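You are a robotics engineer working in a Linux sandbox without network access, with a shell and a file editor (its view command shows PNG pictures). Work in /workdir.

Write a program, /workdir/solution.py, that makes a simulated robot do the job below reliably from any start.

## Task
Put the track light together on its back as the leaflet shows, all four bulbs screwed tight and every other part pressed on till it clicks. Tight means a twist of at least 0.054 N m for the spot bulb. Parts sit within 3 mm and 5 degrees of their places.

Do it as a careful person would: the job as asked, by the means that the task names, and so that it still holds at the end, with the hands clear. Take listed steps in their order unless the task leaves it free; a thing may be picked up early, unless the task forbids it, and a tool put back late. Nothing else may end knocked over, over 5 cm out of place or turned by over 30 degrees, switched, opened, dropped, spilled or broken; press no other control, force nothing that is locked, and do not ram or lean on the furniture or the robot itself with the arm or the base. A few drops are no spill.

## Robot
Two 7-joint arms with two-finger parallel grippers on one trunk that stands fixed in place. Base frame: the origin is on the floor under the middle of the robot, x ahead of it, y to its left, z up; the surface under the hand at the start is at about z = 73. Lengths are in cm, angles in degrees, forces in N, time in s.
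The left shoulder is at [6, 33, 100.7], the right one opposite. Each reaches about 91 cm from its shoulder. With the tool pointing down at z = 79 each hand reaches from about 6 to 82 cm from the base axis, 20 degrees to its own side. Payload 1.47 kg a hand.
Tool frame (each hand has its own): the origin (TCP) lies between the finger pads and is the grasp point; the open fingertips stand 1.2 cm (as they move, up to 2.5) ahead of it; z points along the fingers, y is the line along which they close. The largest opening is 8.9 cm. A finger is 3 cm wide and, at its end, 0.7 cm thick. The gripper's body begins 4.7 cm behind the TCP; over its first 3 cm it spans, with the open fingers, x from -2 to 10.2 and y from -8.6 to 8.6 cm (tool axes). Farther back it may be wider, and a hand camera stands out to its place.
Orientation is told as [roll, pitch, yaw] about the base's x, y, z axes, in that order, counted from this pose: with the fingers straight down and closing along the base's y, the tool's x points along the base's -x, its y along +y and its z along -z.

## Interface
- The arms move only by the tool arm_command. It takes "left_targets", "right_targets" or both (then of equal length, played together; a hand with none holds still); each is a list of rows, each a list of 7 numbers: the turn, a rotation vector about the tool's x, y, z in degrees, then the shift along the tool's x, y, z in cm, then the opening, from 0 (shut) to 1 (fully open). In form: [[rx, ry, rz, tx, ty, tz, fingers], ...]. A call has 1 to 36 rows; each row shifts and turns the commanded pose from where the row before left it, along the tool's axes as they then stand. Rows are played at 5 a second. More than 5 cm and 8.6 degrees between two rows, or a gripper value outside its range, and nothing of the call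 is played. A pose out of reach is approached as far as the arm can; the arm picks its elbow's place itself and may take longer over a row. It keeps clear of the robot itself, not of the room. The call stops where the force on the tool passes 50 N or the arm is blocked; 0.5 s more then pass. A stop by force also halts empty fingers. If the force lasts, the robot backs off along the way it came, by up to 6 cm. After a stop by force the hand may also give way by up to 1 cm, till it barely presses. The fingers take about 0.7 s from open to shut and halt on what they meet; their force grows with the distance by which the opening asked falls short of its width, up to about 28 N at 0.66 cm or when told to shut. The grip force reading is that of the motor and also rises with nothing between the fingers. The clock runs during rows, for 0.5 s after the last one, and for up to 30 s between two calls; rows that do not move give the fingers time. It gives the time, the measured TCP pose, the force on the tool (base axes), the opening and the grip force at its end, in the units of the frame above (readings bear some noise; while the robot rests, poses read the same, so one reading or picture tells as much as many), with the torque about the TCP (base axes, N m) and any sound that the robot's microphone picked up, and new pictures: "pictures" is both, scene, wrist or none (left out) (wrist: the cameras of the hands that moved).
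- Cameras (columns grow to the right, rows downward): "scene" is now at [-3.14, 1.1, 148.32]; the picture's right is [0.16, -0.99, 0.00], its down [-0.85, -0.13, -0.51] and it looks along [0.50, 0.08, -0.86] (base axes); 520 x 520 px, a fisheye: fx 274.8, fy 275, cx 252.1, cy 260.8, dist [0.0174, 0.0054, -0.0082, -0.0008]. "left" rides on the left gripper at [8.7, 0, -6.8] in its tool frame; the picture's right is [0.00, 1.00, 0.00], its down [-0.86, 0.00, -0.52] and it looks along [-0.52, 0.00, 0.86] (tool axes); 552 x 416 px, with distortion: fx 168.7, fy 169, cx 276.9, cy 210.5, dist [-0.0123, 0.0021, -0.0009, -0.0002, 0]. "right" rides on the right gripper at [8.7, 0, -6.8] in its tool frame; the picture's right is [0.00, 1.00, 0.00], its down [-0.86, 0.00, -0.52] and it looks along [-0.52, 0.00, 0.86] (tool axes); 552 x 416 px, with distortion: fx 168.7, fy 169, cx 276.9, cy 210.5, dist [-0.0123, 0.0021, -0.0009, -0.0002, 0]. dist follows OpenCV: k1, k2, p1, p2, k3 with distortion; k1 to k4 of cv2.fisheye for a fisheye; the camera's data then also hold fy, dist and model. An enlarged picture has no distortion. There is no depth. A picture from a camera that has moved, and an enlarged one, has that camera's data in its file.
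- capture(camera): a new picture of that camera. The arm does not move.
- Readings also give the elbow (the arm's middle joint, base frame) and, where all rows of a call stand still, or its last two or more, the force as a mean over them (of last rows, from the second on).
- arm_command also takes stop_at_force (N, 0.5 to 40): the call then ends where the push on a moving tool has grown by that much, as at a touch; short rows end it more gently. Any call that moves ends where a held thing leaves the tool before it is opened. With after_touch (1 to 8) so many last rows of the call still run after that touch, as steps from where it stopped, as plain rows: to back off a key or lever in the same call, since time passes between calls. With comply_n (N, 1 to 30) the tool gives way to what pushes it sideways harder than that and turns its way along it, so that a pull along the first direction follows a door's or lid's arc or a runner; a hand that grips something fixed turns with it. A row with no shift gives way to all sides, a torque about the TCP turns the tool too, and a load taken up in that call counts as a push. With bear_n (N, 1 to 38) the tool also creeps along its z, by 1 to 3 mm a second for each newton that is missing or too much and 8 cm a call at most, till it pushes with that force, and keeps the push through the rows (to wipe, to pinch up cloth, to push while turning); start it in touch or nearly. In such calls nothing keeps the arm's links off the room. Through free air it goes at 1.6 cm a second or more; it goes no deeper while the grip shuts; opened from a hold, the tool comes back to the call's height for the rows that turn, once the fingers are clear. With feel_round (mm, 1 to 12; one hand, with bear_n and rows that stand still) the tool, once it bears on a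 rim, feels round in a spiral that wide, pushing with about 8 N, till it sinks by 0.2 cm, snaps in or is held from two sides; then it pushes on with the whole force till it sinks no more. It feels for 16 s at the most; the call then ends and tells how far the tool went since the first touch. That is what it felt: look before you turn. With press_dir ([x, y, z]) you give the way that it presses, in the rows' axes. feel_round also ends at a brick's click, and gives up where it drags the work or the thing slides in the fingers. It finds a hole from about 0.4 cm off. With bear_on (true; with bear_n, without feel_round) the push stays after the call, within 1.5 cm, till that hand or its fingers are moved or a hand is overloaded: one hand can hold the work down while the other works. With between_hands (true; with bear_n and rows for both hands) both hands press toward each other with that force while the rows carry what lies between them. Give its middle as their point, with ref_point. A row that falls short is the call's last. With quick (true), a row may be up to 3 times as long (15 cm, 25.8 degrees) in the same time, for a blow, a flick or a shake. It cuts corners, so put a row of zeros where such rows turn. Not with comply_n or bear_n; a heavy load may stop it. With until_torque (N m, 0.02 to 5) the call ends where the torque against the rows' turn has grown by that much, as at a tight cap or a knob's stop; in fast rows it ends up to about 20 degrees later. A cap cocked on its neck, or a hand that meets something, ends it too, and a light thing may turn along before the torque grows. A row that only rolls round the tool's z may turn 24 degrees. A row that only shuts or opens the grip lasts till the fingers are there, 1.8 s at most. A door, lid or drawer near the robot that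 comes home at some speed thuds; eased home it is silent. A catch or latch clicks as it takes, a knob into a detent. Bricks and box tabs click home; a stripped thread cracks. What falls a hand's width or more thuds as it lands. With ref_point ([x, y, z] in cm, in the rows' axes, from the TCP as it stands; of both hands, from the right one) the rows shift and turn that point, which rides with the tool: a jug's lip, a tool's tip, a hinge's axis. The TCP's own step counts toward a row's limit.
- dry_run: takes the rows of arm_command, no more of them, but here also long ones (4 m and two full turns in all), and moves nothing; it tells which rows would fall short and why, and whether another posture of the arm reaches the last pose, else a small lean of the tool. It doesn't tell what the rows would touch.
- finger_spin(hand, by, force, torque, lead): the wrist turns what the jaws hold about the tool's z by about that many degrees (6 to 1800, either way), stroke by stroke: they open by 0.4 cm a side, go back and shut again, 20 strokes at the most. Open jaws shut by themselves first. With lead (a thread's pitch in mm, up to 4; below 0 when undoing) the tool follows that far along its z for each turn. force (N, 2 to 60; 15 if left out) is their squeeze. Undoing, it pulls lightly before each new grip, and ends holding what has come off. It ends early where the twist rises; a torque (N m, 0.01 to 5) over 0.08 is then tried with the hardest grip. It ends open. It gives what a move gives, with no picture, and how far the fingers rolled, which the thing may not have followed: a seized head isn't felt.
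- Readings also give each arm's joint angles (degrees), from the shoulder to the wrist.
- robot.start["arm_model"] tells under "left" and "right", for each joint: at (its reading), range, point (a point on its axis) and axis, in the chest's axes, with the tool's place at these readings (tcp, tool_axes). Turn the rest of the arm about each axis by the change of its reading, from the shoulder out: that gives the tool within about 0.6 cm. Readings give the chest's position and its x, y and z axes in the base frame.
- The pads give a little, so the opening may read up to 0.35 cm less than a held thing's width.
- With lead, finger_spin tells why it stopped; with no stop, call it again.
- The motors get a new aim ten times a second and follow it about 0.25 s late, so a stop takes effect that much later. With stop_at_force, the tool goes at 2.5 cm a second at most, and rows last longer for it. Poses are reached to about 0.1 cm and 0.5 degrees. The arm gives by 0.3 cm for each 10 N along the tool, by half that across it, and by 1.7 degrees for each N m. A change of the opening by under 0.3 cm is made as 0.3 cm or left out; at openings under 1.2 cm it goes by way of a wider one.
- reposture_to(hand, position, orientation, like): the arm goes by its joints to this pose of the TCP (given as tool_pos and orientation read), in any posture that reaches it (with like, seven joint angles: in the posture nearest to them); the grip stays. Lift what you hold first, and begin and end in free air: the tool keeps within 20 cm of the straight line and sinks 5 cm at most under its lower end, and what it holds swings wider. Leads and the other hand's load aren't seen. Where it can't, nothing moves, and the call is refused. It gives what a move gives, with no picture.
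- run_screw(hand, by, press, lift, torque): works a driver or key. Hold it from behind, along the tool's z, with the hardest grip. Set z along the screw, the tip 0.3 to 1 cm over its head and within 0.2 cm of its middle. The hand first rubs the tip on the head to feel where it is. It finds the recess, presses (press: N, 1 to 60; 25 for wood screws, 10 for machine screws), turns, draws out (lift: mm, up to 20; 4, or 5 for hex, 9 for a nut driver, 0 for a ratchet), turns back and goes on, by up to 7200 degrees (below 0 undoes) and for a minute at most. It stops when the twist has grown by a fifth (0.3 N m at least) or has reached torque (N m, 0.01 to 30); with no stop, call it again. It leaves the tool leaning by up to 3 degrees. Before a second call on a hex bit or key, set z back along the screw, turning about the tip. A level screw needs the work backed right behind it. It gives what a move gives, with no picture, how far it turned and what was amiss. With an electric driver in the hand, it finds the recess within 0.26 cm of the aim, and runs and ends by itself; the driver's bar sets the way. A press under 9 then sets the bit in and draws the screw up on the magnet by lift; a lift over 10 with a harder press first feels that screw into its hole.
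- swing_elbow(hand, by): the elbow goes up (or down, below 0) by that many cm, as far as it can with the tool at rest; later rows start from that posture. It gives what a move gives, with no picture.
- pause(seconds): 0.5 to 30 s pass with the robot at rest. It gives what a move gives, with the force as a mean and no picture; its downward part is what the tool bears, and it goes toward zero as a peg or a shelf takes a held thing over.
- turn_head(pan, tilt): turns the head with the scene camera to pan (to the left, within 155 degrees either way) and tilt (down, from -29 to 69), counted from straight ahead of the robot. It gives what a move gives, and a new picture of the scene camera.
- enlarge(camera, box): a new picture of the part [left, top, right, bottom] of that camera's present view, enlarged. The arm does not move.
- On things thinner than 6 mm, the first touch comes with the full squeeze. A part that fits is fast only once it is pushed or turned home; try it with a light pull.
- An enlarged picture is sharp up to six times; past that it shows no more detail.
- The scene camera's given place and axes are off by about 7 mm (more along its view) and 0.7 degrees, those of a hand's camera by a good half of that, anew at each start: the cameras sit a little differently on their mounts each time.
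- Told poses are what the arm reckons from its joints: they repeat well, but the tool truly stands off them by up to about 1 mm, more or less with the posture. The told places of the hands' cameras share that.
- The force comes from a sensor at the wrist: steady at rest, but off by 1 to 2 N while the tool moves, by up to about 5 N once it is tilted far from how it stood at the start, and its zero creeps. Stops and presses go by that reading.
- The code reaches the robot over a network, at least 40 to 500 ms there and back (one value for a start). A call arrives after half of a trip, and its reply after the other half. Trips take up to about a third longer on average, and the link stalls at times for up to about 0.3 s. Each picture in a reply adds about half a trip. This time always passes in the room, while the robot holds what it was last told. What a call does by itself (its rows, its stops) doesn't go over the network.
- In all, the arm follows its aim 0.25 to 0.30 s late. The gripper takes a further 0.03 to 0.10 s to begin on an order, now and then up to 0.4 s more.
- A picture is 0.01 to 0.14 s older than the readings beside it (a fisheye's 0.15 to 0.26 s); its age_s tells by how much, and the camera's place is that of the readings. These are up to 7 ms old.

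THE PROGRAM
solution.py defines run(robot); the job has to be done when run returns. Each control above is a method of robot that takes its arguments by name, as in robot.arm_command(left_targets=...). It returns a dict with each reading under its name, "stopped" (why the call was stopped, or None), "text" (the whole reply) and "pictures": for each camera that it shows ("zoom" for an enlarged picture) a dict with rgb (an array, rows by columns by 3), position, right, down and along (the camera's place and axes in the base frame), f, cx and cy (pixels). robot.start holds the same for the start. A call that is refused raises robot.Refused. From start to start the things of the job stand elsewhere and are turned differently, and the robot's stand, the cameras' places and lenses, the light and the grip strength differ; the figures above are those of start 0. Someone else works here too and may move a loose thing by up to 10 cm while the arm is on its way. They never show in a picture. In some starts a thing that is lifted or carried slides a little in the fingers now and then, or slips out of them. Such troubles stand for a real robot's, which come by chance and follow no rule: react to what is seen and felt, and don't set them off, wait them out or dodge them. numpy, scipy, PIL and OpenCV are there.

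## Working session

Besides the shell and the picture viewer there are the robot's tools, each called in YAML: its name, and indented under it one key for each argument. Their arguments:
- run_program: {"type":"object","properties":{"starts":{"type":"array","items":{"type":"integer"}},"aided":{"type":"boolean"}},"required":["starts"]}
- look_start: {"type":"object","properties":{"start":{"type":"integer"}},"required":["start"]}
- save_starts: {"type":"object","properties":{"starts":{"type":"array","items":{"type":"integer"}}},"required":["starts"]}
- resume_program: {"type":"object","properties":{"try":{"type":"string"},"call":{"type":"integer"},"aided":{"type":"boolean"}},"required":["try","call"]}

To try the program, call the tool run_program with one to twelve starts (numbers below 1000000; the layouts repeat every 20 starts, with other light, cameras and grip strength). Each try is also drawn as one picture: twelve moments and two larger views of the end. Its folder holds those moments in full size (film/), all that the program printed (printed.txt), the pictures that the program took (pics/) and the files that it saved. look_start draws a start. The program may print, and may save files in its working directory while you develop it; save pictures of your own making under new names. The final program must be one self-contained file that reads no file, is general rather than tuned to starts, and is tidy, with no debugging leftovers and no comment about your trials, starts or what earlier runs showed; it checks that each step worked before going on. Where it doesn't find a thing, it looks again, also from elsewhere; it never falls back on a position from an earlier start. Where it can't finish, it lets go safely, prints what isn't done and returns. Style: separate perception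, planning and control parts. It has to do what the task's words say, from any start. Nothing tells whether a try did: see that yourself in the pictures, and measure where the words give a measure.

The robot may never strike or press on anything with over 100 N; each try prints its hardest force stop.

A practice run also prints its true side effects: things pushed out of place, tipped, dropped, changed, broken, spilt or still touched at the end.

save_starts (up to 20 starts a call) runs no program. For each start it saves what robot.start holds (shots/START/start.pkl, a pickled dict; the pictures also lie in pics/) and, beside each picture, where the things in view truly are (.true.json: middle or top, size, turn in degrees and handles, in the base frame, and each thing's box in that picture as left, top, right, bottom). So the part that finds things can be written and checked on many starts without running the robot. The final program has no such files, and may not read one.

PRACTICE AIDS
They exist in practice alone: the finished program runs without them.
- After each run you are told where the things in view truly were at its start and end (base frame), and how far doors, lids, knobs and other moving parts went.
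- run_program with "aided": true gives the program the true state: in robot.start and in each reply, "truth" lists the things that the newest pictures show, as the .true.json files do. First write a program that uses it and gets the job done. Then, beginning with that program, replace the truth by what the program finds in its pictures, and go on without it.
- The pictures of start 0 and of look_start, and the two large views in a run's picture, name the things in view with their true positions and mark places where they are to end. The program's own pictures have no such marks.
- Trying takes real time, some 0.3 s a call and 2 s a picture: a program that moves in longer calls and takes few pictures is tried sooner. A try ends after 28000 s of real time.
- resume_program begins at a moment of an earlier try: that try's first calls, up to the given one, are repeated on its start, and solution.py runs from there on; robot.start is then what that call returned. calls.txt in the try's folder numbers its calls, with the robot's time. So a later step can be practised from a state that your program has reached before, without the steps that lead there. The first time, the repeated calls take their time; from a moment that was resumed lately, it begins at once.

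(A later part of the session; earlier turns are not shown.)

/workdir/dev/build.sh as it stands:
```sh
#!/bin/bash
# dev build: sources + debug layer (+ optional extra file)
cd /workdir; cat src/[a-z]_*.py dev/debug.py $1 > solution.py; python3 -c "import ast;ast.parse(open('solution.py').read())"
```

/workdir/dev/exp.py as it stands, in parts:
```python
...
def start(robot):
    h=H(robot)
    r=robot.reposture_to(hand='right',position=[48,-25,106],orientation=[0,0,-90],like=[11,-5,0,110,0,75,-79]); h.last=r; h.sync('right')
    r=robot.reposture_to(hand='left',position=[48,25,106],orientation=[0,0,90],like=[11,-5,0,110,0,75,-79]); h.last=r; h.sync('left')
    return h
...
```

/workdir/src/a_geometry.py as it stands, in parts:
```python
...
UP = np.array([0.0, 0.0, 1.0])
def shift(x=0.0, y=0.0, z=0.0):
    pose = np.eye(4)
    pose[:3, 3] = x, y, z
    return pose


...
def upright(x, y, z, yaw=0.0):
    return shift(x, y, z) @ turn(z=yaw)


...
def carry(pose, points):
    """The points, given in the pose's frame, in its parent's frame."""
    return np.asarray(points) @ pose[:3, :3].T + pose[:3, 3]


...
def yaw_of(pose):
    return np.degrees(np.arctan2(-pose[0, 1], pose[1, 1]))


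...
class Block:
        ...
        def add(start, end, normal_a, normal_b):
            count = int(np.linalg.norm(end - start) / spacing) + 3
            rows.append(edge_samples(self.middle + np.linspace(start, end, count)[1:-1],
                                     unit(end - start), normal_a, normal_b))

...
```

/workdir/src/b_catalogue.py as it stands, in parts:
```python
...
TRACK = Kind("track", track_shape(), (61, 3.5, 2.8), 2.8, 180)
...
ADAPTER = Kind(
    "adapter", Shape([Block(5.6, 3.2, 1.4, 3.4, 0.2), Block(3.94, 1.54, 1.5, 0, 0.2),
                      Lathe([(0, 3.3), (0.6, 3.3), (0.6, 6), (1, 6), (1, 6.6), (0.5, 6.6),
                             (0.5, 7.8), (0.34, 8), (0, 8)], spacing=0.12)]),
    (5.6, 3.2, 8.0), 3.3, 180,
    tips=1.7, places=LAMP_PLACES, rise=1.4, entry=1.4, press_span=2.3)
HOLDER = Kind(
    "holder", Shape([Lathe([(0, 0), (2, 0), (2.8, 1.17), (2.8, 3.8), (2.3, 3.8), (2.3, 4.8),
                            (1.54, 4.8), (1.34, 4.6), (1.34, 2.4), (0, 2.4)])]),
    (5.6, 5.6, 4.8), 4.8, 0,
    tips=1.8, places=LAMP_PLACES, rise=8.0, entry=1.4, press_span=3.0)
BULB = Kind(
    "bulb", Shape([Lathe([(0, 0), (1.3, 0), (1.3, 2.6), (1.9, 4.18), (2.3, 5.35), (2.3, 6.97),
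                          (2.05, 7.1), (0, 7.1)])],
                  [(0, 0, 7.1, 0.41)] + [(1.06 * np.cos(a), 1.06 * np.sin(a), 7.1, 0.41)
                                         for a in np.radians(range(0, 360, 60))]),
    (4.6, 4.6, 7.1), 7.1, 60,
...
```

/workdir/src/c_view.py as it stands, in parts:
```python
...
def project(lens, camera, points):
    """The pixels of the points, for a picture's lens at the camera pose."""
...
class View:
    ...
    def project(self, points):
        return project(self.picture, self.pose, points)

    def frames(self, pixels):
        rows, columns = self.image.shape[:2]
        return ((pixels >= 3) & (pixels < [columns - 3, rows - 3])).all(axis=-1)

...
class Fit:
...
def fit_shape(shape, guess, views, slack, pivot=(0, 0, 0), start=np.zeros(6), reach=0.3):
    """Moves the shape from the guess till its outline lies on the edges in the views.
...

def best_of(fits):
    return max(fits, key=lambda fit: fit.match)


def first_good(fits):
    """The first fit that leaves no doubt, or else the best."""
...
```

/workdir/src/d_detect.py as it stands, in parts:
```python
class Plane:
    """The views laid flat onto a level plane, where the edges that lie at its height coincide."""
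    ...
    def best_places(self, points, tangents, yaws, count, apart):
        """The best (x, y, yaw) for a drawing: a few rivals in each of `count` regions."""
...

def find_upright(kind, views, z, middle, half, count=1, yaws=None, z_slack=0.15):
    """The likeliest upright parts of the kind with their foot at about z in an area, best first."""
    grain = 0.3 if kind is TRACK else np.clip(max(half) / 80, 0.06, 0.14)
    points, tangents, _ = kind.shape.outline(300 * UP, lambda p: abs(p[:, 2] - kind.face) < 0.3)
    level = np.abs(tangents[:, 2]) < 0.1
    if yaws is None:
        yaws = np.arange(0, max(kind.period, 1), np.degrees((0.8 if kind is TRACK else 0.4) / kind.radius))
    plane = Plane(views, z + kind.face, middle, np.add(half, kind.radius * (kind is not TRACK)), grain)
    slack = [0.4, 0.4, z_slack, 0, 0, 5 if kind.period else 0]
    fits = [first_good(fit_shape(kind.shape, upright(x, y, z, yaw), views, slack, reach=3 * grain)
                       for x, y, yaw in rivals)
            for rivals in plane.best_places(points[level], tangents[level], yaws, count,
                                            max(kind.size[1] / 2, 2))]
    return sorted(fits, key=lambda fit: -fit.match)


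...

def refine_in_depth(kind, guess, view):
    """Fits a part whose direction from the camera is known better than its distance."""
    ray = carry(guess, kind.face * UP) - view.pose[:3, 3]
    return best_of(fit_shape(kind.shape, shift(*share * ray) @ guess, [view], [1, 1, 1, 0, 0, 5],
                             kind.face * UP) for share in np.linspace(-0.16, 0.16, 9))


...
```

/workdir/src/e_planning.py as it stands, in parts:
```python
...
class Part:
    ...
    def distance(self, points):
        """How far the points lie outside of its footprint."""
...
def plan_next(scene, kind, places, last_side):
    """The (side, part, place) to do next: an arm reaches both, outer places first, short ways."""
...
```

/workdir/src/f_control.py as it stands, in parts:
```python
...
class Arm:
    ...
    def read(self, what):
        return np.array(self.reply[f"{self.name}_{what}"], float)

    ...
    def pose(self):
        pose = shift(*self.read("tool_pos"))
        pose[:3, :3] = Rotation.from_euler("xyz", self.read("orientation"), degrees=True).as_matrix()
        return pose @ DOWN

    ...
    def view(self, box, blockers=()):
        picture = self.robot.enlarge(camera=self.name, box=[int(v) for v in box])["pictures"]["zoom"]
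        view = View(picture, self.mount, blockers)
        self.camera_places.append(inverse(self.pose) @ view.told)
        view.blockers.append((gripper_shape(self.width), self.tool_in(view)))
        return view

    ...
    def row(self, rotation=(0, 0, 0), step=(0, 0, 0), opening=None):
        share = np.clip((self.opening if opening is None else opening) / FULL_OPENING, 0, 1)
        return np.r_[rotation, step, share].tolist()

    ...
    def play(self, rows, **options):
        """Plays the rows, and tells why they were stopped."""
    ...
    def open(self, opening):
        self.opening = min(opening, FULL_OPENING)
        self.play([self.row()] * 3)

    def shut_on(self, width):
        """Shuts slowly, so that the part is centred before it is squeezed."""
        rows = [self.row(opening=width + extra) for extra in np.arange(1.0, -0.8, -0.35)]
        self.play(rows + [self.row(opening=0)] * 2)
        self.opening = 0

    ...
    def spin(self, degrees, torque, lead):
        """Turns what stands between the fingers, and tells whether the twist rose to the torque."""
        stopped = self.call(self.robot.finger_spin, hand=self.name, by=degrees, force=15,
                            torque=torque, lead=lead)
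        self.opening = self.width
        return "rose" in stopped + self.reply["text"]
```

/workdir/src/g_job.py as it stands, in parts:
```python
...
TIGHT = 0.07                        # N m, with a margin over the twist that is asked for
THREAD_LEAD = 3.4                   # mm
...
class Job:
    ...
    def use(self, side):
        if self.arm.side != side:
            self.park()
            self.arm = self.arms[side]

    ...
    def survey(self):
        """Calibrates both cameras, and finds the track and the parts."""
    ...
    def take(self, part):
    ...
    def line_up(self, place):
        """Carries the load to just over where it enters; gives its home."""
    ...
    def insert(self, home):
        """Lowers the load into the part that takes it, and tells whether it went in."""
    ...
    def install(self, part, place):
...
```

```bash
cd /workdir && ls runs | tr '\n' ' '; ls runs/019_start20; grep -n "spun\|fing " runs/019_start20/log.txt | cut -c1-520 | head -4; grep -n -B6 -A12 "slipped" runs/019_start25/log.txt | cut -c1-260 | head -40; python3 - <<'E'
import pickle
s=pickle.load(open('/workdir/shots/0/start.pkl','rb'));print(s.keys());print(str(s.get('text'))[:300])
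E
```

```text
002_start1 003_start0 004_start0 005_start0 006_start0 007_start0 008_start0 009_start0 010_start0 011_start0 012_start0 013_start0 014_start0 014_start1 014_start2 014_start3 015_start0 015_start14 015_start5 015_start9 016_start0 016_start5 017_start0 017_start5 018_start0 018_start5 019_start20 019_start21 019_start22 019_start23 019_start24 019_start25 019_start26 019_start27 019_start28 019_start29 019_start30 019_start31 calls.txt
film
film.png
log.txt
pics
printed.txt
rec.pkl
solution.py
404: 608.3 #302    . r fing 0 {'by': 1080, 'force': 15, 'torque': 0.07, 'lead': 3.4} [66.27, -20.94, 92.47] [0.0, -0.9, 151.2] F [0.1, 0.6, 0.8] T [-0.11, 0.02, 0.0] w 6.88 q [15, 31, -5, 81, 3, 68, 37] fingers rolled: 713.0 strokes: 6 stopped: the twist at the wrist rose to the torque asked for
405: 608.3 #302 spun 0.01 True <66.27 -20.94 92.47 y151.2 t0.8,-0.4> 1.0, 0.0], [0.0, 0.0, 1.0]] | head pan, tilt: [-9.9, 55.0] | fingers rolled: 713.0 | strokes: 6 | stopped: the twist at the wrist rose to the torque asked for
431: 695.0 #322    . r fing 0 {'by': 1080, 'force': 15, 'torque': 0.07, 'lead': 3.4} [66.07, -10.31, 92.42] [1.1, -0.4, 152.6] F [-0.1, 0.8, 1.0] T [-0.13, -0.02, 0.01] w 6.88 q [24, 38, -5, 70, 3, 72, 46] fingers rolled: 703.0 strokes: 6 stopped: the twist at the wrist rose to the torque asked for
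432: 695.0 #322 spun -0.04 True <66.07 -10.31 92.42 y152.6 t0.9,0.8> 1.0, 0.0], [0.0, 0.0, 1.0]] | head pan, tilt: [-9.9, 55.0] | fingers rolled: 703.0 | strokes: 6 | stopped: the twist at the wrist rose to the torque asked for
100- 148.7 #71    . r arm_ 1  [70.84, -35.79, 81.13] [-0.1, -0.2, -89.8] F [0.2, 0.3, 0.0] T [-0.04, 0.04, 0.0] w 5.08 q [10, 46, -17, 77, 14, 58, -100]
101- 150.7 #72    . r arm_ 6 {'stop_at_force': 10} [70.84, -35.8, 78.81] [0.0, -0.2, -89.8] F [0.2, 0.2, -0.1] T [-0.04, 0.03, 0.0] w 5.08 q [9, 48, -17, 78, 15, 55, -100]
102- 150.7 #73 between <70.83 -35.85 74.76 y89.8 t-0.0,-0.0> m=0.83 tool <70.84 -35.80 78.81 y-89.8 t-0.0,0.2>
103- 153.6 #74    . r arm_ 8  [70.85, -35.8, 78.85] [0.0, -0.2, -89.8] F [0.5, 0.2, 0.3] T [-0.03, 0.08, 0.0] w 3.49 q [9, 48, -17, 78, 15, 55, -100]
104- 153.6 #74 shut 3.49
105- 155.4 #75    . r arm_ 11  [70.37, -35.38, 88.39] [0.2, -0.2, -89.8] F [0.1, 0.4, 0.3] T [-0.04, 0.02, 0.0] w 0.00 q [10, 39, -17, 76, 12, 65, -98] stopped in row 6 (right hand): the held thing left the tool; the commanded pose is now the measured one
106: 155.4 #75 PRINT end stop: it slipped out of the fingers
107- 155.4 #75 recover: width 0.00 tool <70.37 -35.38 88.39 y-89.8 t-0.2,0.2>
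108- 157.6 #77    . r arm_ 3  [70.37, -35.4, 88.38] [0.1, -0.2, -89.8] F [0.2, 0.4, 0.0] T [-0.04, 0.03, -0.02] w 8.89 q [10, 39, -17, 75, 12, 66, -98]
109- 159.5 #78    . r arm_ 6  [61.97, -39.39, 98.81] [0.1, -0.2, -89.8] F [0.2, 0.2, 0.2] T [-0.03, 0.03, 0.0] w 8.89 q [10, 18, -20, 91, 6, 71, -100]
110- 159.5 #79 found end stop <70.85 -35.61 74.84 y91.5 t0.0,-0.0> m=0.57
111- 159.5 #79 ===== end stop <70.85 -35.61 74.84 y91.5 t0.0,-0.0> -28.70 -1
112- 162.7 #80    . r arm_ 6  [70.84, -35.53, 86.76] [0.0, 0.2, -88.8] F [0.0, 0.0, -0.1] T [0.0, 0.01, 0.0] w 5.08 q [8, 41, -15, 74, 11, 64, -99]
113- 166.1 #81    . r arm_ 6 {'stop_at_force': 10} [70.82, -35.64, 81.11] [-0.1, 0.2, -88.4] F [0.1, 0.3, 0.5] T [-0.04, 0.03, 0.0] w 5.08 q [8, 45, -15, 77, 13, 58, -101]
114- 166.1 #82 above <70.81 -35.80 74.79 y90.3 t-0.0,-0.0> m=0.86
115- 167.5 #83    . r arm_ 1  [70.82, -35.8, 80.99] [0.4, -0.1, -89.7] F [0.2, 0.2, 0.2] T [0.0, 0.03, 0.0] w 5.08 q [9, 45, -16, 78, 13, 57, -100]
116- 169.4 #84    . r arm_ 6 {'stop_at_force': 10} [70.84, -35.81, 78.86] [0.3, -0.1, -89.7] F [-0.1, 0.3, 0.2] T [-0.04, 0.0, 0.0] w 5.08 q [8, 47, -15, 79, 13, 55, -100]
117- 169.4 #85 between <70.83 -35.81 74.74 y90.2 t-0.0,-0.0> m=0.84 tool <70.84 -35.81 78.86 y-89.7 t-0.3,0.1>
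118- 172.4 #86    . r arm_ 8  [70.84, -35.83, 78.89] [0.4, -0.1, -89.7] F [0.0, 0.2, 0.1] T [-0.01, 0.01, 0.0] w 3.49 q [8, 47, -15, 79, 13, 55, -100]
dict_keys(['stopped', 'text', 't', 'left_tool_pos', 'left_orientation', 'left_force', 'left_wrist_torque', 'left_gripper_width', 'left_grip_force', 'left_joint angles', 'left_elbow', 'right_tool_pos', 'right_orientation', 'right_force', 'right_wrist_torque', 'right_gripper_width', 'right_grip_force', 'right_joint angles', 'right_elbow', 'chest position', 'chest axes', 'head pan, tilt', 'pictures', 'arm_model'])
t: 0.0
left_tool_pos: [44.35, 13.25, 102.47]
left_orientation: [0.0, 0.0, 0.0]
left_force: [0.0, 0.0, 0.0]
left_wrist_torque: [0.0, 0.0, 0.0]
left_gripper_width: 8.89
left_grip_force: 0.0
left_joint angles: [46.7, -9.5, -18.1, 117.2, -3.1, 71.9, -150.1]
left_elbow: [7.18, 34.11, 130.39]
right_tool_p
```

```bash
cd /workdir && cat > /tmp/x.py <<'E'
def _run(robot):
    job = Job(robot); job.survey(); sc = job.scene
    mode = int(robot.start['left_tool_pos'][0]*100) % 2
    for kind in ADAPTER, HOLDER:
        side, part, place = plan_next(sc, kind, [12.0], 1); job.use(side); job.install(part, place)
    side, part, place = plan_next(sc, BULB, [12.0], 1); job.use(side)
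    job.take(part); home = job.line_up(place); job.insert(home); arm = job.arm
    print(arm.spin(1080, TIGHT, THREAD_LEAD), arm.reply['text'][-110:].replace('\n','|'))
    print([k for k in arm.reply if k not in robot.start])
    arm.shut_on(4.6)
    def curve(step, n):
        out = []
        for i in range(n):
            arm.play([arm.row((0,0,step))] + [arm.row()]*3)
            out.append('%.1f:%.2f' % (yaw_of(arm.pose), arm.read('wrist_torque')[2]))
        print(step, ' '.join(out))
    arm.play([arm.row()]*3); print('zero', yaw_of(arm.pose), arm.read('wrist_torque'))
    if mode: curve(1.5, 14); curve(-1.5, 16)
    else: curve(-1.5, 20); curve(1.5, 26)
    arm.open(6.2); print('open', arm.read('wrist_torque'))
E
dev/build.sh /tmp/x.py; python3 - <<'E'
import pickle
for s in (0,1,2,3,5):
    d=pickle.load(open(f'/workdir/shots/{s}/start.pkl','rb'));print(s,int(d['left_tool_pos'][0]*100)%2)
E
```

```text
0 1
1 0
2 1
3 0
5 1
```

run_program:
  starts: [0,1]
  aided: true

```text
start 0: the program ran to its end; ended at 303 s after 137 calls; force stops 0; side effects: none; picture: runs/020_start0/film.png
truly, at the start (base frame, cm): end stop middle [70.8, 39.2, 76.2], turned -90.0 degrees; track adapter middle [54.5, 25.7, 78.8], turned -90.0 degrees; track adapter middle [54.5, -13.3, 78.8], turned -90.0 degrees; track adapter middle [54.5, -22.3, 78.8], turned -90.0 degrees; end stop middle [70.8, -35.8, 76.2], turned -90.0 degrees; lamp holder middle [45.5, 16.9, 77.2], turned -90.0 degrees; lamp holder middle [45.5, -4.1, 77.2], turned -90.0 degrees; power connector middle [63.0, 39.2, 76.2], turned -90.0 degrees; lamp holder middle [45.5, -13.5, 77.2], turned -90.0 degrees; spot bulb middle [45.5, 35.2, 78.3], turned -90.0 degrees; connector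 cover middle [63.5, -36.6, 76.9], turned -90.0 degrees; spot bulb middle [45.5, -22.8, 78.3], turned -90.0 degrees; spot bulb middle [45.5, -31.8, 78.3], turned -90.0 degrees; lamp shade middle [54.5, 35.2, 77.7], turned -90.0 degrees; track adapter middle [54.5, 16.7, 78.8], turned -90.0 degrees; lamp shade middle [54.5, -3.8, 77.7], turned -90.0 degrees
truly, at the end (base frame, cm): end stop middle [70.8, 39.2, 76.2], turned -90.0 degrees; track adapter middle [54.5, 25.7, 78.8], turned -90.0 degrees; track adapter middle [54.5, -13.3, 78.8], turned -90.0 degrees; track adapter middle [54.5, -22.3, 78.8], turned -90.0 degrees; end stop middle [70.8, -35.8, 76.2], turned -90.0 degrees; lamp holder middle [65.9, 13.8, 85.2], turned -110.0 degrees; lamp holder middle [45.5, -4.1, 77.2], turned -90.0 degrees; power connector middle [63.0, 39.2, 76.2], turned -90.0 degrees; lamp holder middle [45.5, -13.5, 77.2], turned -90.0 degrees; spot bulb middle [45.5, 35.2, 78.3], turned -90.0 degrees; connector cover middle [63.5, -36.6, 76.9], turned -90.0 degrees; spot bulb middle [45.5, -22.8, 78.3], turned -90.0 degrees; spot bulb middle [45.5, -31.8, 78.3], turned -90.0 degrees; lamp shade middle [54.5, 35.2, 77.7], turned -90.0 degrees; track adapter middle [65.9, 13.8, 80.2], turned -90.0 degrees; lamp shade middle [54.5, -3.8, 77.7], turned -90.0 degrees
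254 True ilt: [8.9, 59.4]|fingers rolled: 697.0|strokes: 7|stopped: the twist at the wrist rose to the torque asked for
254 ['left_mean force', 'right_mean force', 'fingers rolled', 'strokes']
258 zero 142.80174537001315 [ 0.   -0.05  0.01]
278 1.5 141.4:0.08 140.0:0.07 138.5:0.06 137.1:0.06 135.5:0.07 134.1:0.08 132.4:0.08 131.0:0.06 129.5:0.06 128.1:0.08 126.6:0.07 124.9:0.07 123.5:0.06 122.2:0.07
302 -1.5 123.0:-0.08 124.4:-0.07 125.9:-0.08 127.5:-0.09 128.9:-0.08 130.5:-0.08 132.2:-0.08 133.6:-0.08 135.0:-0.09 136.6:-0.08 138.0:-0.07 139.6:-0.06 141.0:-0.07 142.5:-0.07 143.9:-0.05 145.5:-0.05
303 open [ 0.05 -0.05 -0.01]
cpu 37 []

start 1: the program ran to its end; ended at 335 s after 150 calls; force stops 0; side effects: none; picture: runs/020_start1/film.png
truly, at the start (base frame, cm): end stop middle [70.8, 39.2, 76.2], turned -90.0 degrees; track adapter middle [54.5, 25.7, 78.8], turned -90.0 degrees; track adapter middle [54.5, -13.3, 78.8], turned -90.0 degrees; track adapter middle [54.5, -22.3, 78.8], turned -90.0 degrees; end stop middle [70.8, -35.8, 76.2], turned -90.0 degrees; lamp holder middle [45.5, 16.9, 77.2], turned -90.0 degrees; lamp holder middle [45.5, -4.1, 77.2], turned -90.0 degrees; power connector middle [63.0, 39.2, 76.2], turned -90.0 degrees; lamp holder middle [45.5, -13.5, 77.2], turned -90.0 degrees; spot bulb middle [45.5, 35.2, 78.3], turned -90.0 degrees; connector cover middle [63.5, -36.6, 76.9], turned -90.0 degrees; spot bulb middle [45.5, -22.8, 78.3], turned -90.0 degrees; spot bulb middle [45.5, -31.8, 78.3], turned -90.0 degrees; lamp shade middle [54.5, 35.2, 77.7], turned -90.0 degrees; track adapter middle [54.5, 16.7, 78.8], turned -90.0 degrees; lamp shade middle [54.5, -3.8, 77.7], turned -90.0 degrees
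truly, at the end (base frame, cm): end stop middle [70.8, 39.2, 76.2], turned -90.0 degrees; track adapter middle [54.5, 25.7, 78.8], turned -90.0 degrees; track adapter middle [54.5, -13.3, 78.8], turned -90.0 degrees; track adapter middle [54.5, -22.3, 78.8], turned -90.0 degrees; end stop middle [70.8, -35.8, 76.2], turned -90.0 degrees; lamp holder middle [66.0, 13.7, 85.2], turned -108.0 degrees; lamp holder middle [45.5, -4.1, 77.2], turned -90.0 degrees; power connector middle [63.0, 39.2, 76.2], turned -90.0 degrees; lamp holder middle [45.5, -13.5, 77.2], turned -90.0 degrees; spot bulb middle [45.5, 35.2, 78.3], turned -90.0 degrees; connector cover middle [63.5, -36.6, 76.9], turned -90.0 degrees; spot bulb middle [45.5, -22.8, 78.3], turned -90.0 degrees; spot bulb middle [45.5, -31.8, 78.3], turned -90.0 degrees; lamp shade middle [54.5, 35.2, 77.7], turned -90.0 degrees; track adapter middle [66.0, 13.7, 80.2], turned -89.0 degrees; lamp shade middle [54.5, -3.8, 77.7], turned -90.0 degrees
257 True lt: [-5.7, 53.1]|fingers rolled: 699.0|strokes: 7|stopped: the twist at the wrist rose to the torque asked for
257 ['left_mean force', 'right_mean force', 'fingers rolled', 'strokes']
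261 zero 141.10296792920371 [-0.02  0.    0.  ]
293 -1.5 142.5:-0.05 143.9:-0.06 145.3:-0.06 146.9:-0.04 148.4:-0.04 150.0:-0.03 151.5:-0.04 153.1:-0.03 154.8:-0.02 156.0:-0.01 157.7:-0.01 158.9:-0.02 160.7:-0.01 161.9:0.00 163.6:0.00 165.3:0.00 166.5:-0.02 168.3:-0.01 169.5:0.00 171.0:-0.01
333 1.5 169.8:0.00 168.0:-0.01 166.8:-0.01 165.0:-0.01 163.6:0.01 162.1:0.01 160.6:0.00 159.0:0.00 157.6:0.01 156.4:0.02 154.7:0.01 153.1:0.02 151.7:0.03 150.2:0.04 148.8:0.04 147.3:0.03 145.9:0.05 144.3:0.05 142.7:0.04 141.2:0.05 139.8:0.05 138.4:0.06 137.0:0.07 135.5:0.06 133.7:0.08 132.3:0.07
335 open [ 0.01 -0.01  0.  ]
cpu 38 []
```

```bash
cd /workdir && grep -n finger_spin runs/020_start*/calls.txt | cut -c1-150; grep -h "between" runs/020_start1/log.txt | cut -c1-150;  grep -h -A22 "===== holder" runs/019_start2*/log.txt | grep between | sed 's/.*tool <[^y]*y//' | cut -d' ' -f1 | xargs
cat > solution.py <<'E'
import numpy as np
def run(robot):
    def go(rows, **k):
        r = robot.arm_command(left_targets=rows, **k); return r
    def row(rz=0, w=0): return [0,0,rz,0,0,0,w]
    def tz(n, w=0): return np.mean([go([row(0,w)])['left_wrist_torque'][2] for _ in range(n)])
    r=go([row(0,0.7)]); print('open', [go([row(0,0.7)])['left_wrist_torque'][2] for _ in range(8)])
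    go([row(0,(4.6+e)/8.89) for e in np.arange(1,-.8,-.35)]+[row()]*2)
    def back():
        out=[]
        for i in range(12):
            r=go([row(-3)]+[row()]); out.append('%.0f:%.3f'%(r['left_orientation'][2],tz(3)))
        print('back',*out)
        go([row(3)]*12)
    for press in (0, 6, 12):
        k=dict(bear_n=press) if press else {}
        out=[]
        if press: go([row()]*4,**k)
        for i in range(4):
            r=go([row(2)]*3+[row()],**k); out.append('%.0f:%.2f z%.2f F%.0f'%(r['left_orientation'][2],r['left_wrist_torque'][2],r['left_tool_pos'][2],r['left_force'][2]))
        print('press',press,*out,'held %.3f'%tz(4), r['text'][-80:].replace('\n','|'))
        back()
    go([row(0,0.7)]*3); print('open %.3f'%tz(6,0.7))
E
```

```text
runs/020_start0/calls.txt:104:104 254.2 s finger_spin
runs/020_start1/calls.txt:101:101 257.4 s finger_spin
 109.4 #52 between <54.44 16.81 74.70 y90.0 t0.0,-0.0> m=0.82 tool <54.49 16.80 78.81 y90.2 t0.0,-0.3>
 144.3 #71 between <45.44 16.99 74.70 y-0.0 t0.0,-0.0> m=0.86 tool <45.46 16.96 78.68 y90.0 t0.1,0.1>
 178.6 #90 between <45.43 26.26 74.77 y29.9 t0.0,-0.0> m=0.73 tool <45.42 26.23 82.38 y89.8 t0.1,-0.0>
90.1 90.1 -89.8 -89.5 89.9 89.9 -89.8 -90.2 89.4 90.1 -90.4 -50.1 89.9 89.5 -90.2 -90.1 90.2 90.0 -90.0 -50.0 90.0 90.2 -89.9 -50.3 90.3 90.2 -90.1 -90.0 90.1 90.0 -90.0 -49.8 90.1 90.1 -89.8 -90.2
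```

resume_program:
  try: "020_start1"
  call: 101

```text
start 1: the program ran to its end; ended at 466 s after 190 calls; force stops 0; side effects: none; picture: runs/021_start1/film.png
truly, at the start (base frame, cm): end stop middle [70.8, 39.2, 76.2], turned -90.0 degrees; track adapter middle [54.5, 25.7, 78.8], turned -90.0 degrees; track adapter middle [54.5, -13.3, 78.8], turned -90.0 degrees; track adapter middle [54.5, -22.3, 78.8], turned -90.0 degrees; end stop middle [70.8, -35.8, 76.2], turned -90.0 degrees; lamp holder middle [45.5, 16.9, 77.2], turned -90.0 degrees; lamp holder middle [45.5, -4.1, 77.2], turned -90.0 degrees; power connector middle [63.0, 39.2, 76.2], turned -90.0 degrees; lamp holder middle [45.5, -13.5, 77.2], turned -90.0 degrees; spot bulb middle [45.5, 35.2, 78.3], turned -90.0 degrees; connector cover middle [63.5, -36.6, 76.9], turned -90.0 degrees; spot bulb middle [45.5, -22.8, 78.3], turned -90.0 degrees; spot bulb middle [45.5, -31.8, 78.3], turned -90.0 degrees; lamp shade middle [54.5, 35.2, 77.7], turned -90.0 degrees; track adapter middle [54.5, 16.7, 78.8], turned -90.0 degrees; lamp shade middle [54.5, -3.8, 77.7], turned -90.0 degrees
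truly, at the end (base frame, cm): end stop middle [70.8, 39.2, 76.2], turned -90.0 degrees; track adapter middle [54.5, 25.7, 78.8], turned -90.0 degrees; track adapter middle [54.5, -13.3, 78.8], turned -90.0 degrees; track adapter middle [54.5, -22.3, 78.8], turned -90.0 degrees; end stop middle [70.8, -35.8, 76.2], turned -90.0 degrees; lamp holder middle [66.1, 13.6, 85.2], turned -163.0 degrees; lamp holder middle [45.5, -4.1, 77.2], turned -90.0 degrees; power connector middle [63.0, 39.2, 76.2], turned -90.0 degrees; lamp holder middle [45.5, -13.5, 77.2], turned -90.0 degrees; spot bulb middle [45.5, 35.2, 78.3], turned -90.0 degrees; connector cover middle [63.5, -36.6, 76.9], turned -90.0 degrees; spot bulb middle [45.5, -22.8, 78.3], turned -90.0 degrees; spot bulb middle [45.5, -31.8, 78.3], turned -90.0 degrees; lamp shade middle [54.5, 35.2, 77.7], turned -90.0 degrees; track adapter middle [66.1, 13.7, 80.2], turned -89.0 degrees; lamp shade middle [54.5, -3.8, 77.7], turned -90.0 degrees
open [0.01, 0.0, 0.0, 0.0, 0.0, 0.0, 0.0, 0.0]
press 0 135:0.06 z92.52 F0 130:0.07 z92.52 F0 123:0.06 z92.52 F1 117:0.06 z92.52 F0 held 0.030 [[1.0, 0.0, 0.0], [0.0, 1.0, 0.0], [0.0, 0.0, 1.0]]|head pan, tilt: [-5.7, 53.1]
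back 120:-0.050 123:-0.050 126:-0.060 129:-0.053 132:-0.070 135:-0.043 138:-0.070 141:-0.050 144:0.003 147:-0.050 150:-0.003 153:-0.033
press 6 111:0.09 z92.51 F6 106:0.10 z92.51 F6 100:0.09 z92.51 F6 93:0.09 z92.51 F6 held 0.057 0.0, 0.0002], [0.0, 1.0, 0.0], [-0.0002, 0.0, 1.0]]|head pan, tilt: [-5.7, 53.1]
back 96:-0.070 99:-0.070 102:-0.070 105:-0.060 108:-0.057 111:-0.047 114:-0.043 117:-0.037 120:-0.020 123:-0.017 126:-0.020 129:-0.017
press 12 87:0.10 z92.51 F11 82:0.08 z92.51 F13 76:0.10 z92.51 F11 70:0.11 z92.51 F13 held 0.060 0.0, 0.0004], [0.0, 1.0, 0.0], [-0.0004, 0.0, 1.0]]|head pan, tilt: [-5.7, 53.1]
back 72:-0.070 75:-0.063 78:-0.060 81:-0.057 84:-0.067 87:-0.060 90:-0.043 93:-0.040 96:-0.030 99:-0.030 102:-0.017 105:-0.020
open 0.000
```

```bash
cd /workdir
python3 -c "
import cv2
a=cv2.imread('shots/0/pics/000_scene.png') if __import__('os').path.exists('shots/0/pics/000_scene.png') else None
print(None if a is None else a.shape)
"; ls shots/0 shots/0/pics runs/019_start25/film; cat dev/kin.py
```

```text
(520, 520, 3)
runs/019_start25/film:
00_0s.png
01_39s.png
02_68s.png
03_131s.png
04_186s.png
05_231s.png
06_326s.png
07_409s.png
08_568s.png
09_967s.png
10_1073s.png
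11_1208s.png

shots/0:
pics
start.pkl

shots/0/pics:
000_left.json
000_left.png
000_left.true.json
000_right.json
000_right.png
000_right.true.json
000_scene.json
000_scene.png
000_scene.true.json
import numpy as np
from scipy.spatial.transform import Rotation as Rot
from scipy.optimize import least_squares
def fk(m,q,chest=(0,0,100.68)):
    R=np.eye(3);t=np.zeros(3);pts=[];axs=[]
    for i in range(7):
        p=R@np.array(m['point'][i])+t;a=R@np.array(m['axis'][i]);a/=np.linalg.norm(a)
        Q=Rot.from_rotvec(a*np.radians(q[i]-m['at'][i])).as_matrix()
        R=Q@R;t=Q@(t-p)+p;pts.append(p+chest);axs.append(a)
    return R@np.array(m['tcp'])+t+chest,R@np.array(m['tool_axes']).T,np.array(pts),np.array(axs)
def ik(m,p,R,q0):
    def res(q):
        P,Q,_,_=fk(m,q)
        return np.r_[P-p,Rot.from_matrix(Q@R.T).as_rotvec()*30,0.05*q[2]]
    return least_squares(res,q0).x
```

View /workdir/runs/021_start1/film.png

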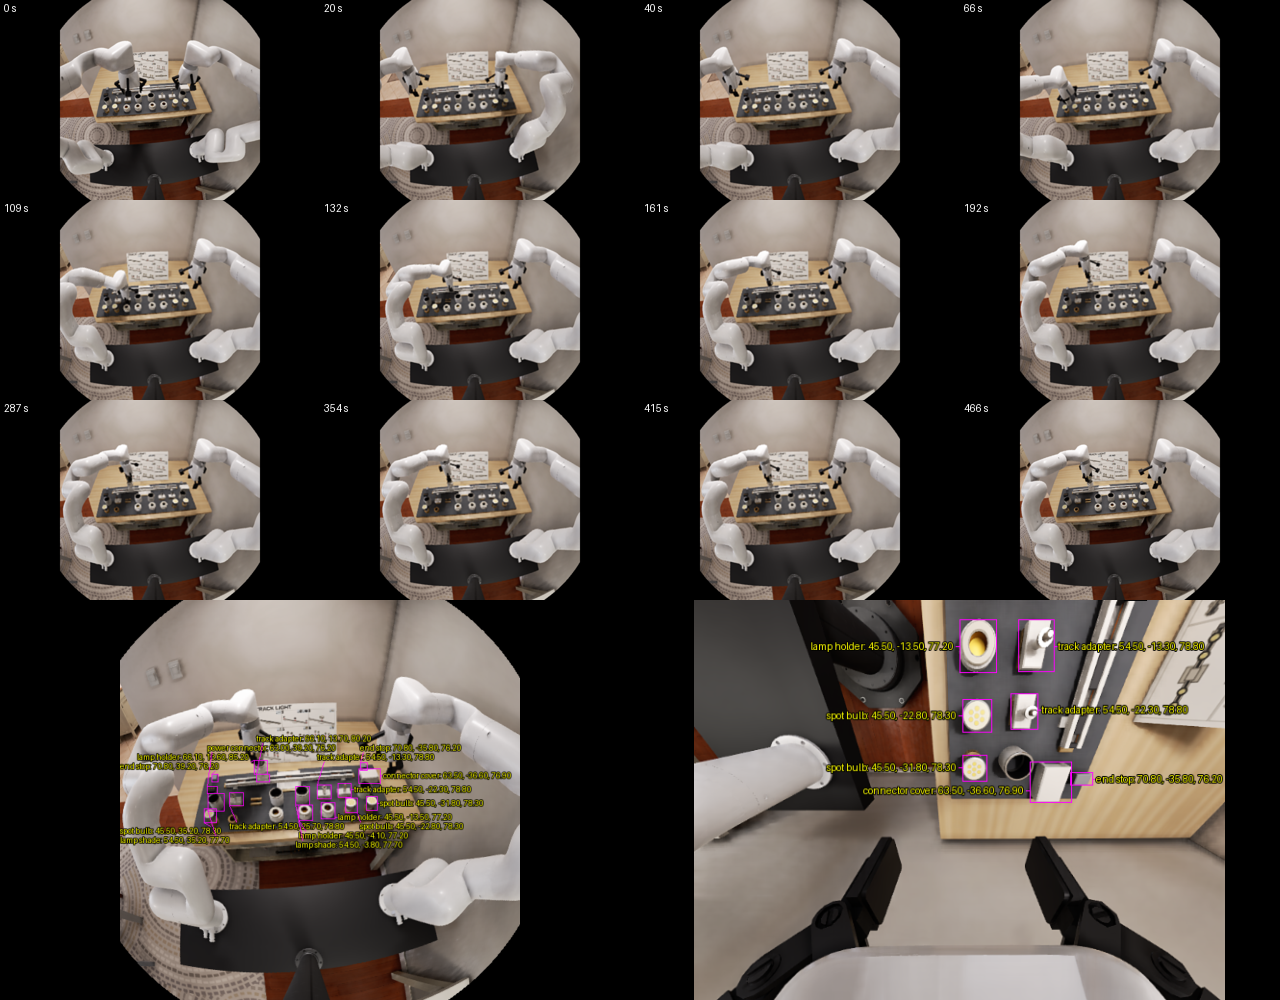

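```bash
cd /workdir && python3 - <<'E'
import re
def sub(path, old, new):
    s=open(path).read(); assert s.count(old)==1,(path,old,s.count(old)); open(path,'w').write(s.replace(old,new))
# ---- perception
sub('src/d_detect.py','''    fits = [first_good(fit_shape(kind.shape, upright(x, y, z, yaw), views, slack, reach=3 * grain)
                       for x, y, yaw in rivals)
            for rivals in plane.best_places(points[level], tangents[level], yaws, count,
                                            max(kind.size[1] / 2, 2))]
    return sorted(fits, key=lambda fit: -fit.match)
''','''
    def fit_at(x, y, yaw):
        fit = fit_shape(kind.shape, upright(x, y, z, yaw), views, slack, reach=3 * grain)
        return fit if kind is TRACK else discounted(fit, kind.shape, views)

    regions = plane.best_places(points[level], tangents[level], yaws, count,
                                max(kind.size[1] / 2, 2))
    return sorted((first_good(fit_at(*rival) for rival in rivals) for rivals in regions),
                  key=lambda fit: -fit.match)
''')
sub('src/d_detect.py','''def find_upright(kind, views, z, middle, half, count=1, yaws=None, z_slack=0.15):''','''def find_upright(kind, views, z, middle, half, count=1, z_slack=0.15):''')
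sub('src/d_detect.py','''    if yaws is None:
        yaws = np.arange(0, max(kind.period, 1), np.degrees((0.8 if kind is TRACK else 0.4) / kind.radius))
    plane = Plane(views, z + kind.face, middle, np.add(half, kind.radius * (kind is not TRACK)), grain)
''','''    stride, border = (0.8, 0) if kind is TRACK else (0.4, kind.radius)
    yaws = np.arange(0, max(kind.period, 1), np.degrees(stride / kind.radius))
    plane = Plane(views, z + kind.face, middle, np.add(half, border), grain)
''')
sub('src/c_view.py','''def best_of(fits):''','''def discounted(fit, shape, views):
    """The fit, counted only for the share of the shape that is within a picture's frame."""
    points = carry(fit.pose, shape.edges[:, :3])
    return Fit(fit.pose, fit.match * max(view.frames(view.project(points)).mean() for view in views))


def best_of(fits):''')
sub('src/d_detect.py','''def refine_in_depth(kind, guess, view):
    """Fits a part whose direction from the camera is known better than its distance."""
    ray = carry(guess, kind.face * UP) - view.pose[:3, 3]
    return best_of(fit_shape(kind.shape, shift(*share * ray) @ guess, [view], [1, 1, 1, 0, 0, 5],
                             kind.face * UP) for share in np.linspace(-0.16, 0.16, 9))
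''','''def find_in_depth(kind, view, z, middle, half):
    """The likeliest upright part in an area, where its height is known to a few cm only."""
    guess = find_upright(kind, [view], z, middle, half, z_slack=1.2)[0].pose
    ray = carry(guess, kind.face * UP) - view.pose[:3, 3]
    fits = [fit_shape(kind.shape, shift(*share * ray) @ guess, [view], [1, 1, 1, 0, 0, 5],
                      kind.face * UP) for share in np.linspace(-0.16, 0.16, 9)]
    return discounted(best_of(fits), kind.shape, [view])
''')
E
cat /tmp/t5.py; grep -n "def \|^class " src/d_detect.py
```

```text
exec(open('/workdir/dev/lib.py').read())
def V(run,n,m):
    return View(loadpic(run,n),m)
for s in sys.argv[1:]:
    run=f'019_start{s}'
    for side,(a,b) in ((-1,(4,6)),(1,(26,28))):
        views=[V(run,n,np.eye(4)) for n in (a,b)]; t=time.time()
        c=[(find_upright(BULB,[v],z,(50,26*side),(14,14),z_slack=1.5)[0],v) for v,z in product(views,(72.5,75,77.5))]
        bulb=best_of(refine_in_depth(BULB,f.pose,v) for f,v in c)
        # the recorded close views look at the bulb that the run chose
        r=[r for r in recs(run) if r['views'][0][0]==b+2][0]; face=np.array(r['args'][1]); mount=np.eye(4); S=[]; ms=[]
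        for n in range(b+2,b+18,2):
            v=V(run,n,mount)
            f=find_upright(BULB,[v],face[2]-BULB.face,face,(2.5,2.5),z_slack=1.0)[0]; f=refine_in_depth(BULB,f.pose,v)
            new=S+[(v.told,carry(inverse(v.pose)@f.pose,BULB.face*UP))]; m_,f_,miss=solve_mount(new); ms.append('%.2f/%.2f'%(f.match,miss))
            if f.match>NEAR_MATCH and miss<0.07: S,mount,face=new,m_,f_
        print(s,side,'%.2f z%.1f'%(bulb.match,bulb.pose[2,3]),len(S),face,mount[:3,3],' '.join(ms),'%.0fs'%(time.time()-t),flush=True)
3:class Plane:
6:    def __init__(self, views, z, middle, half, grain):
20:    def agreement(self, points, tangents):
32:    def best_places(self, points, tangents, yaws, count, apart):
55:def find_upright(kind, views, z, middle, half, count=1, z_slack=0.15):
65:    def fit_at(x, y, yaw):
75:def refine_standing(kind, guess, view, pivot=None, tilt=0.0, z_slack=0.15):
80:    def fits(spread, starts):
90:def find_in_depth(kind, view, z, middle, half):
99:def refine_held(kind, guess, view):
112:def solve_mount(sightings):
118:    def mount_of(values):
121:    def misses(values):
129:    def residuals(values):
```

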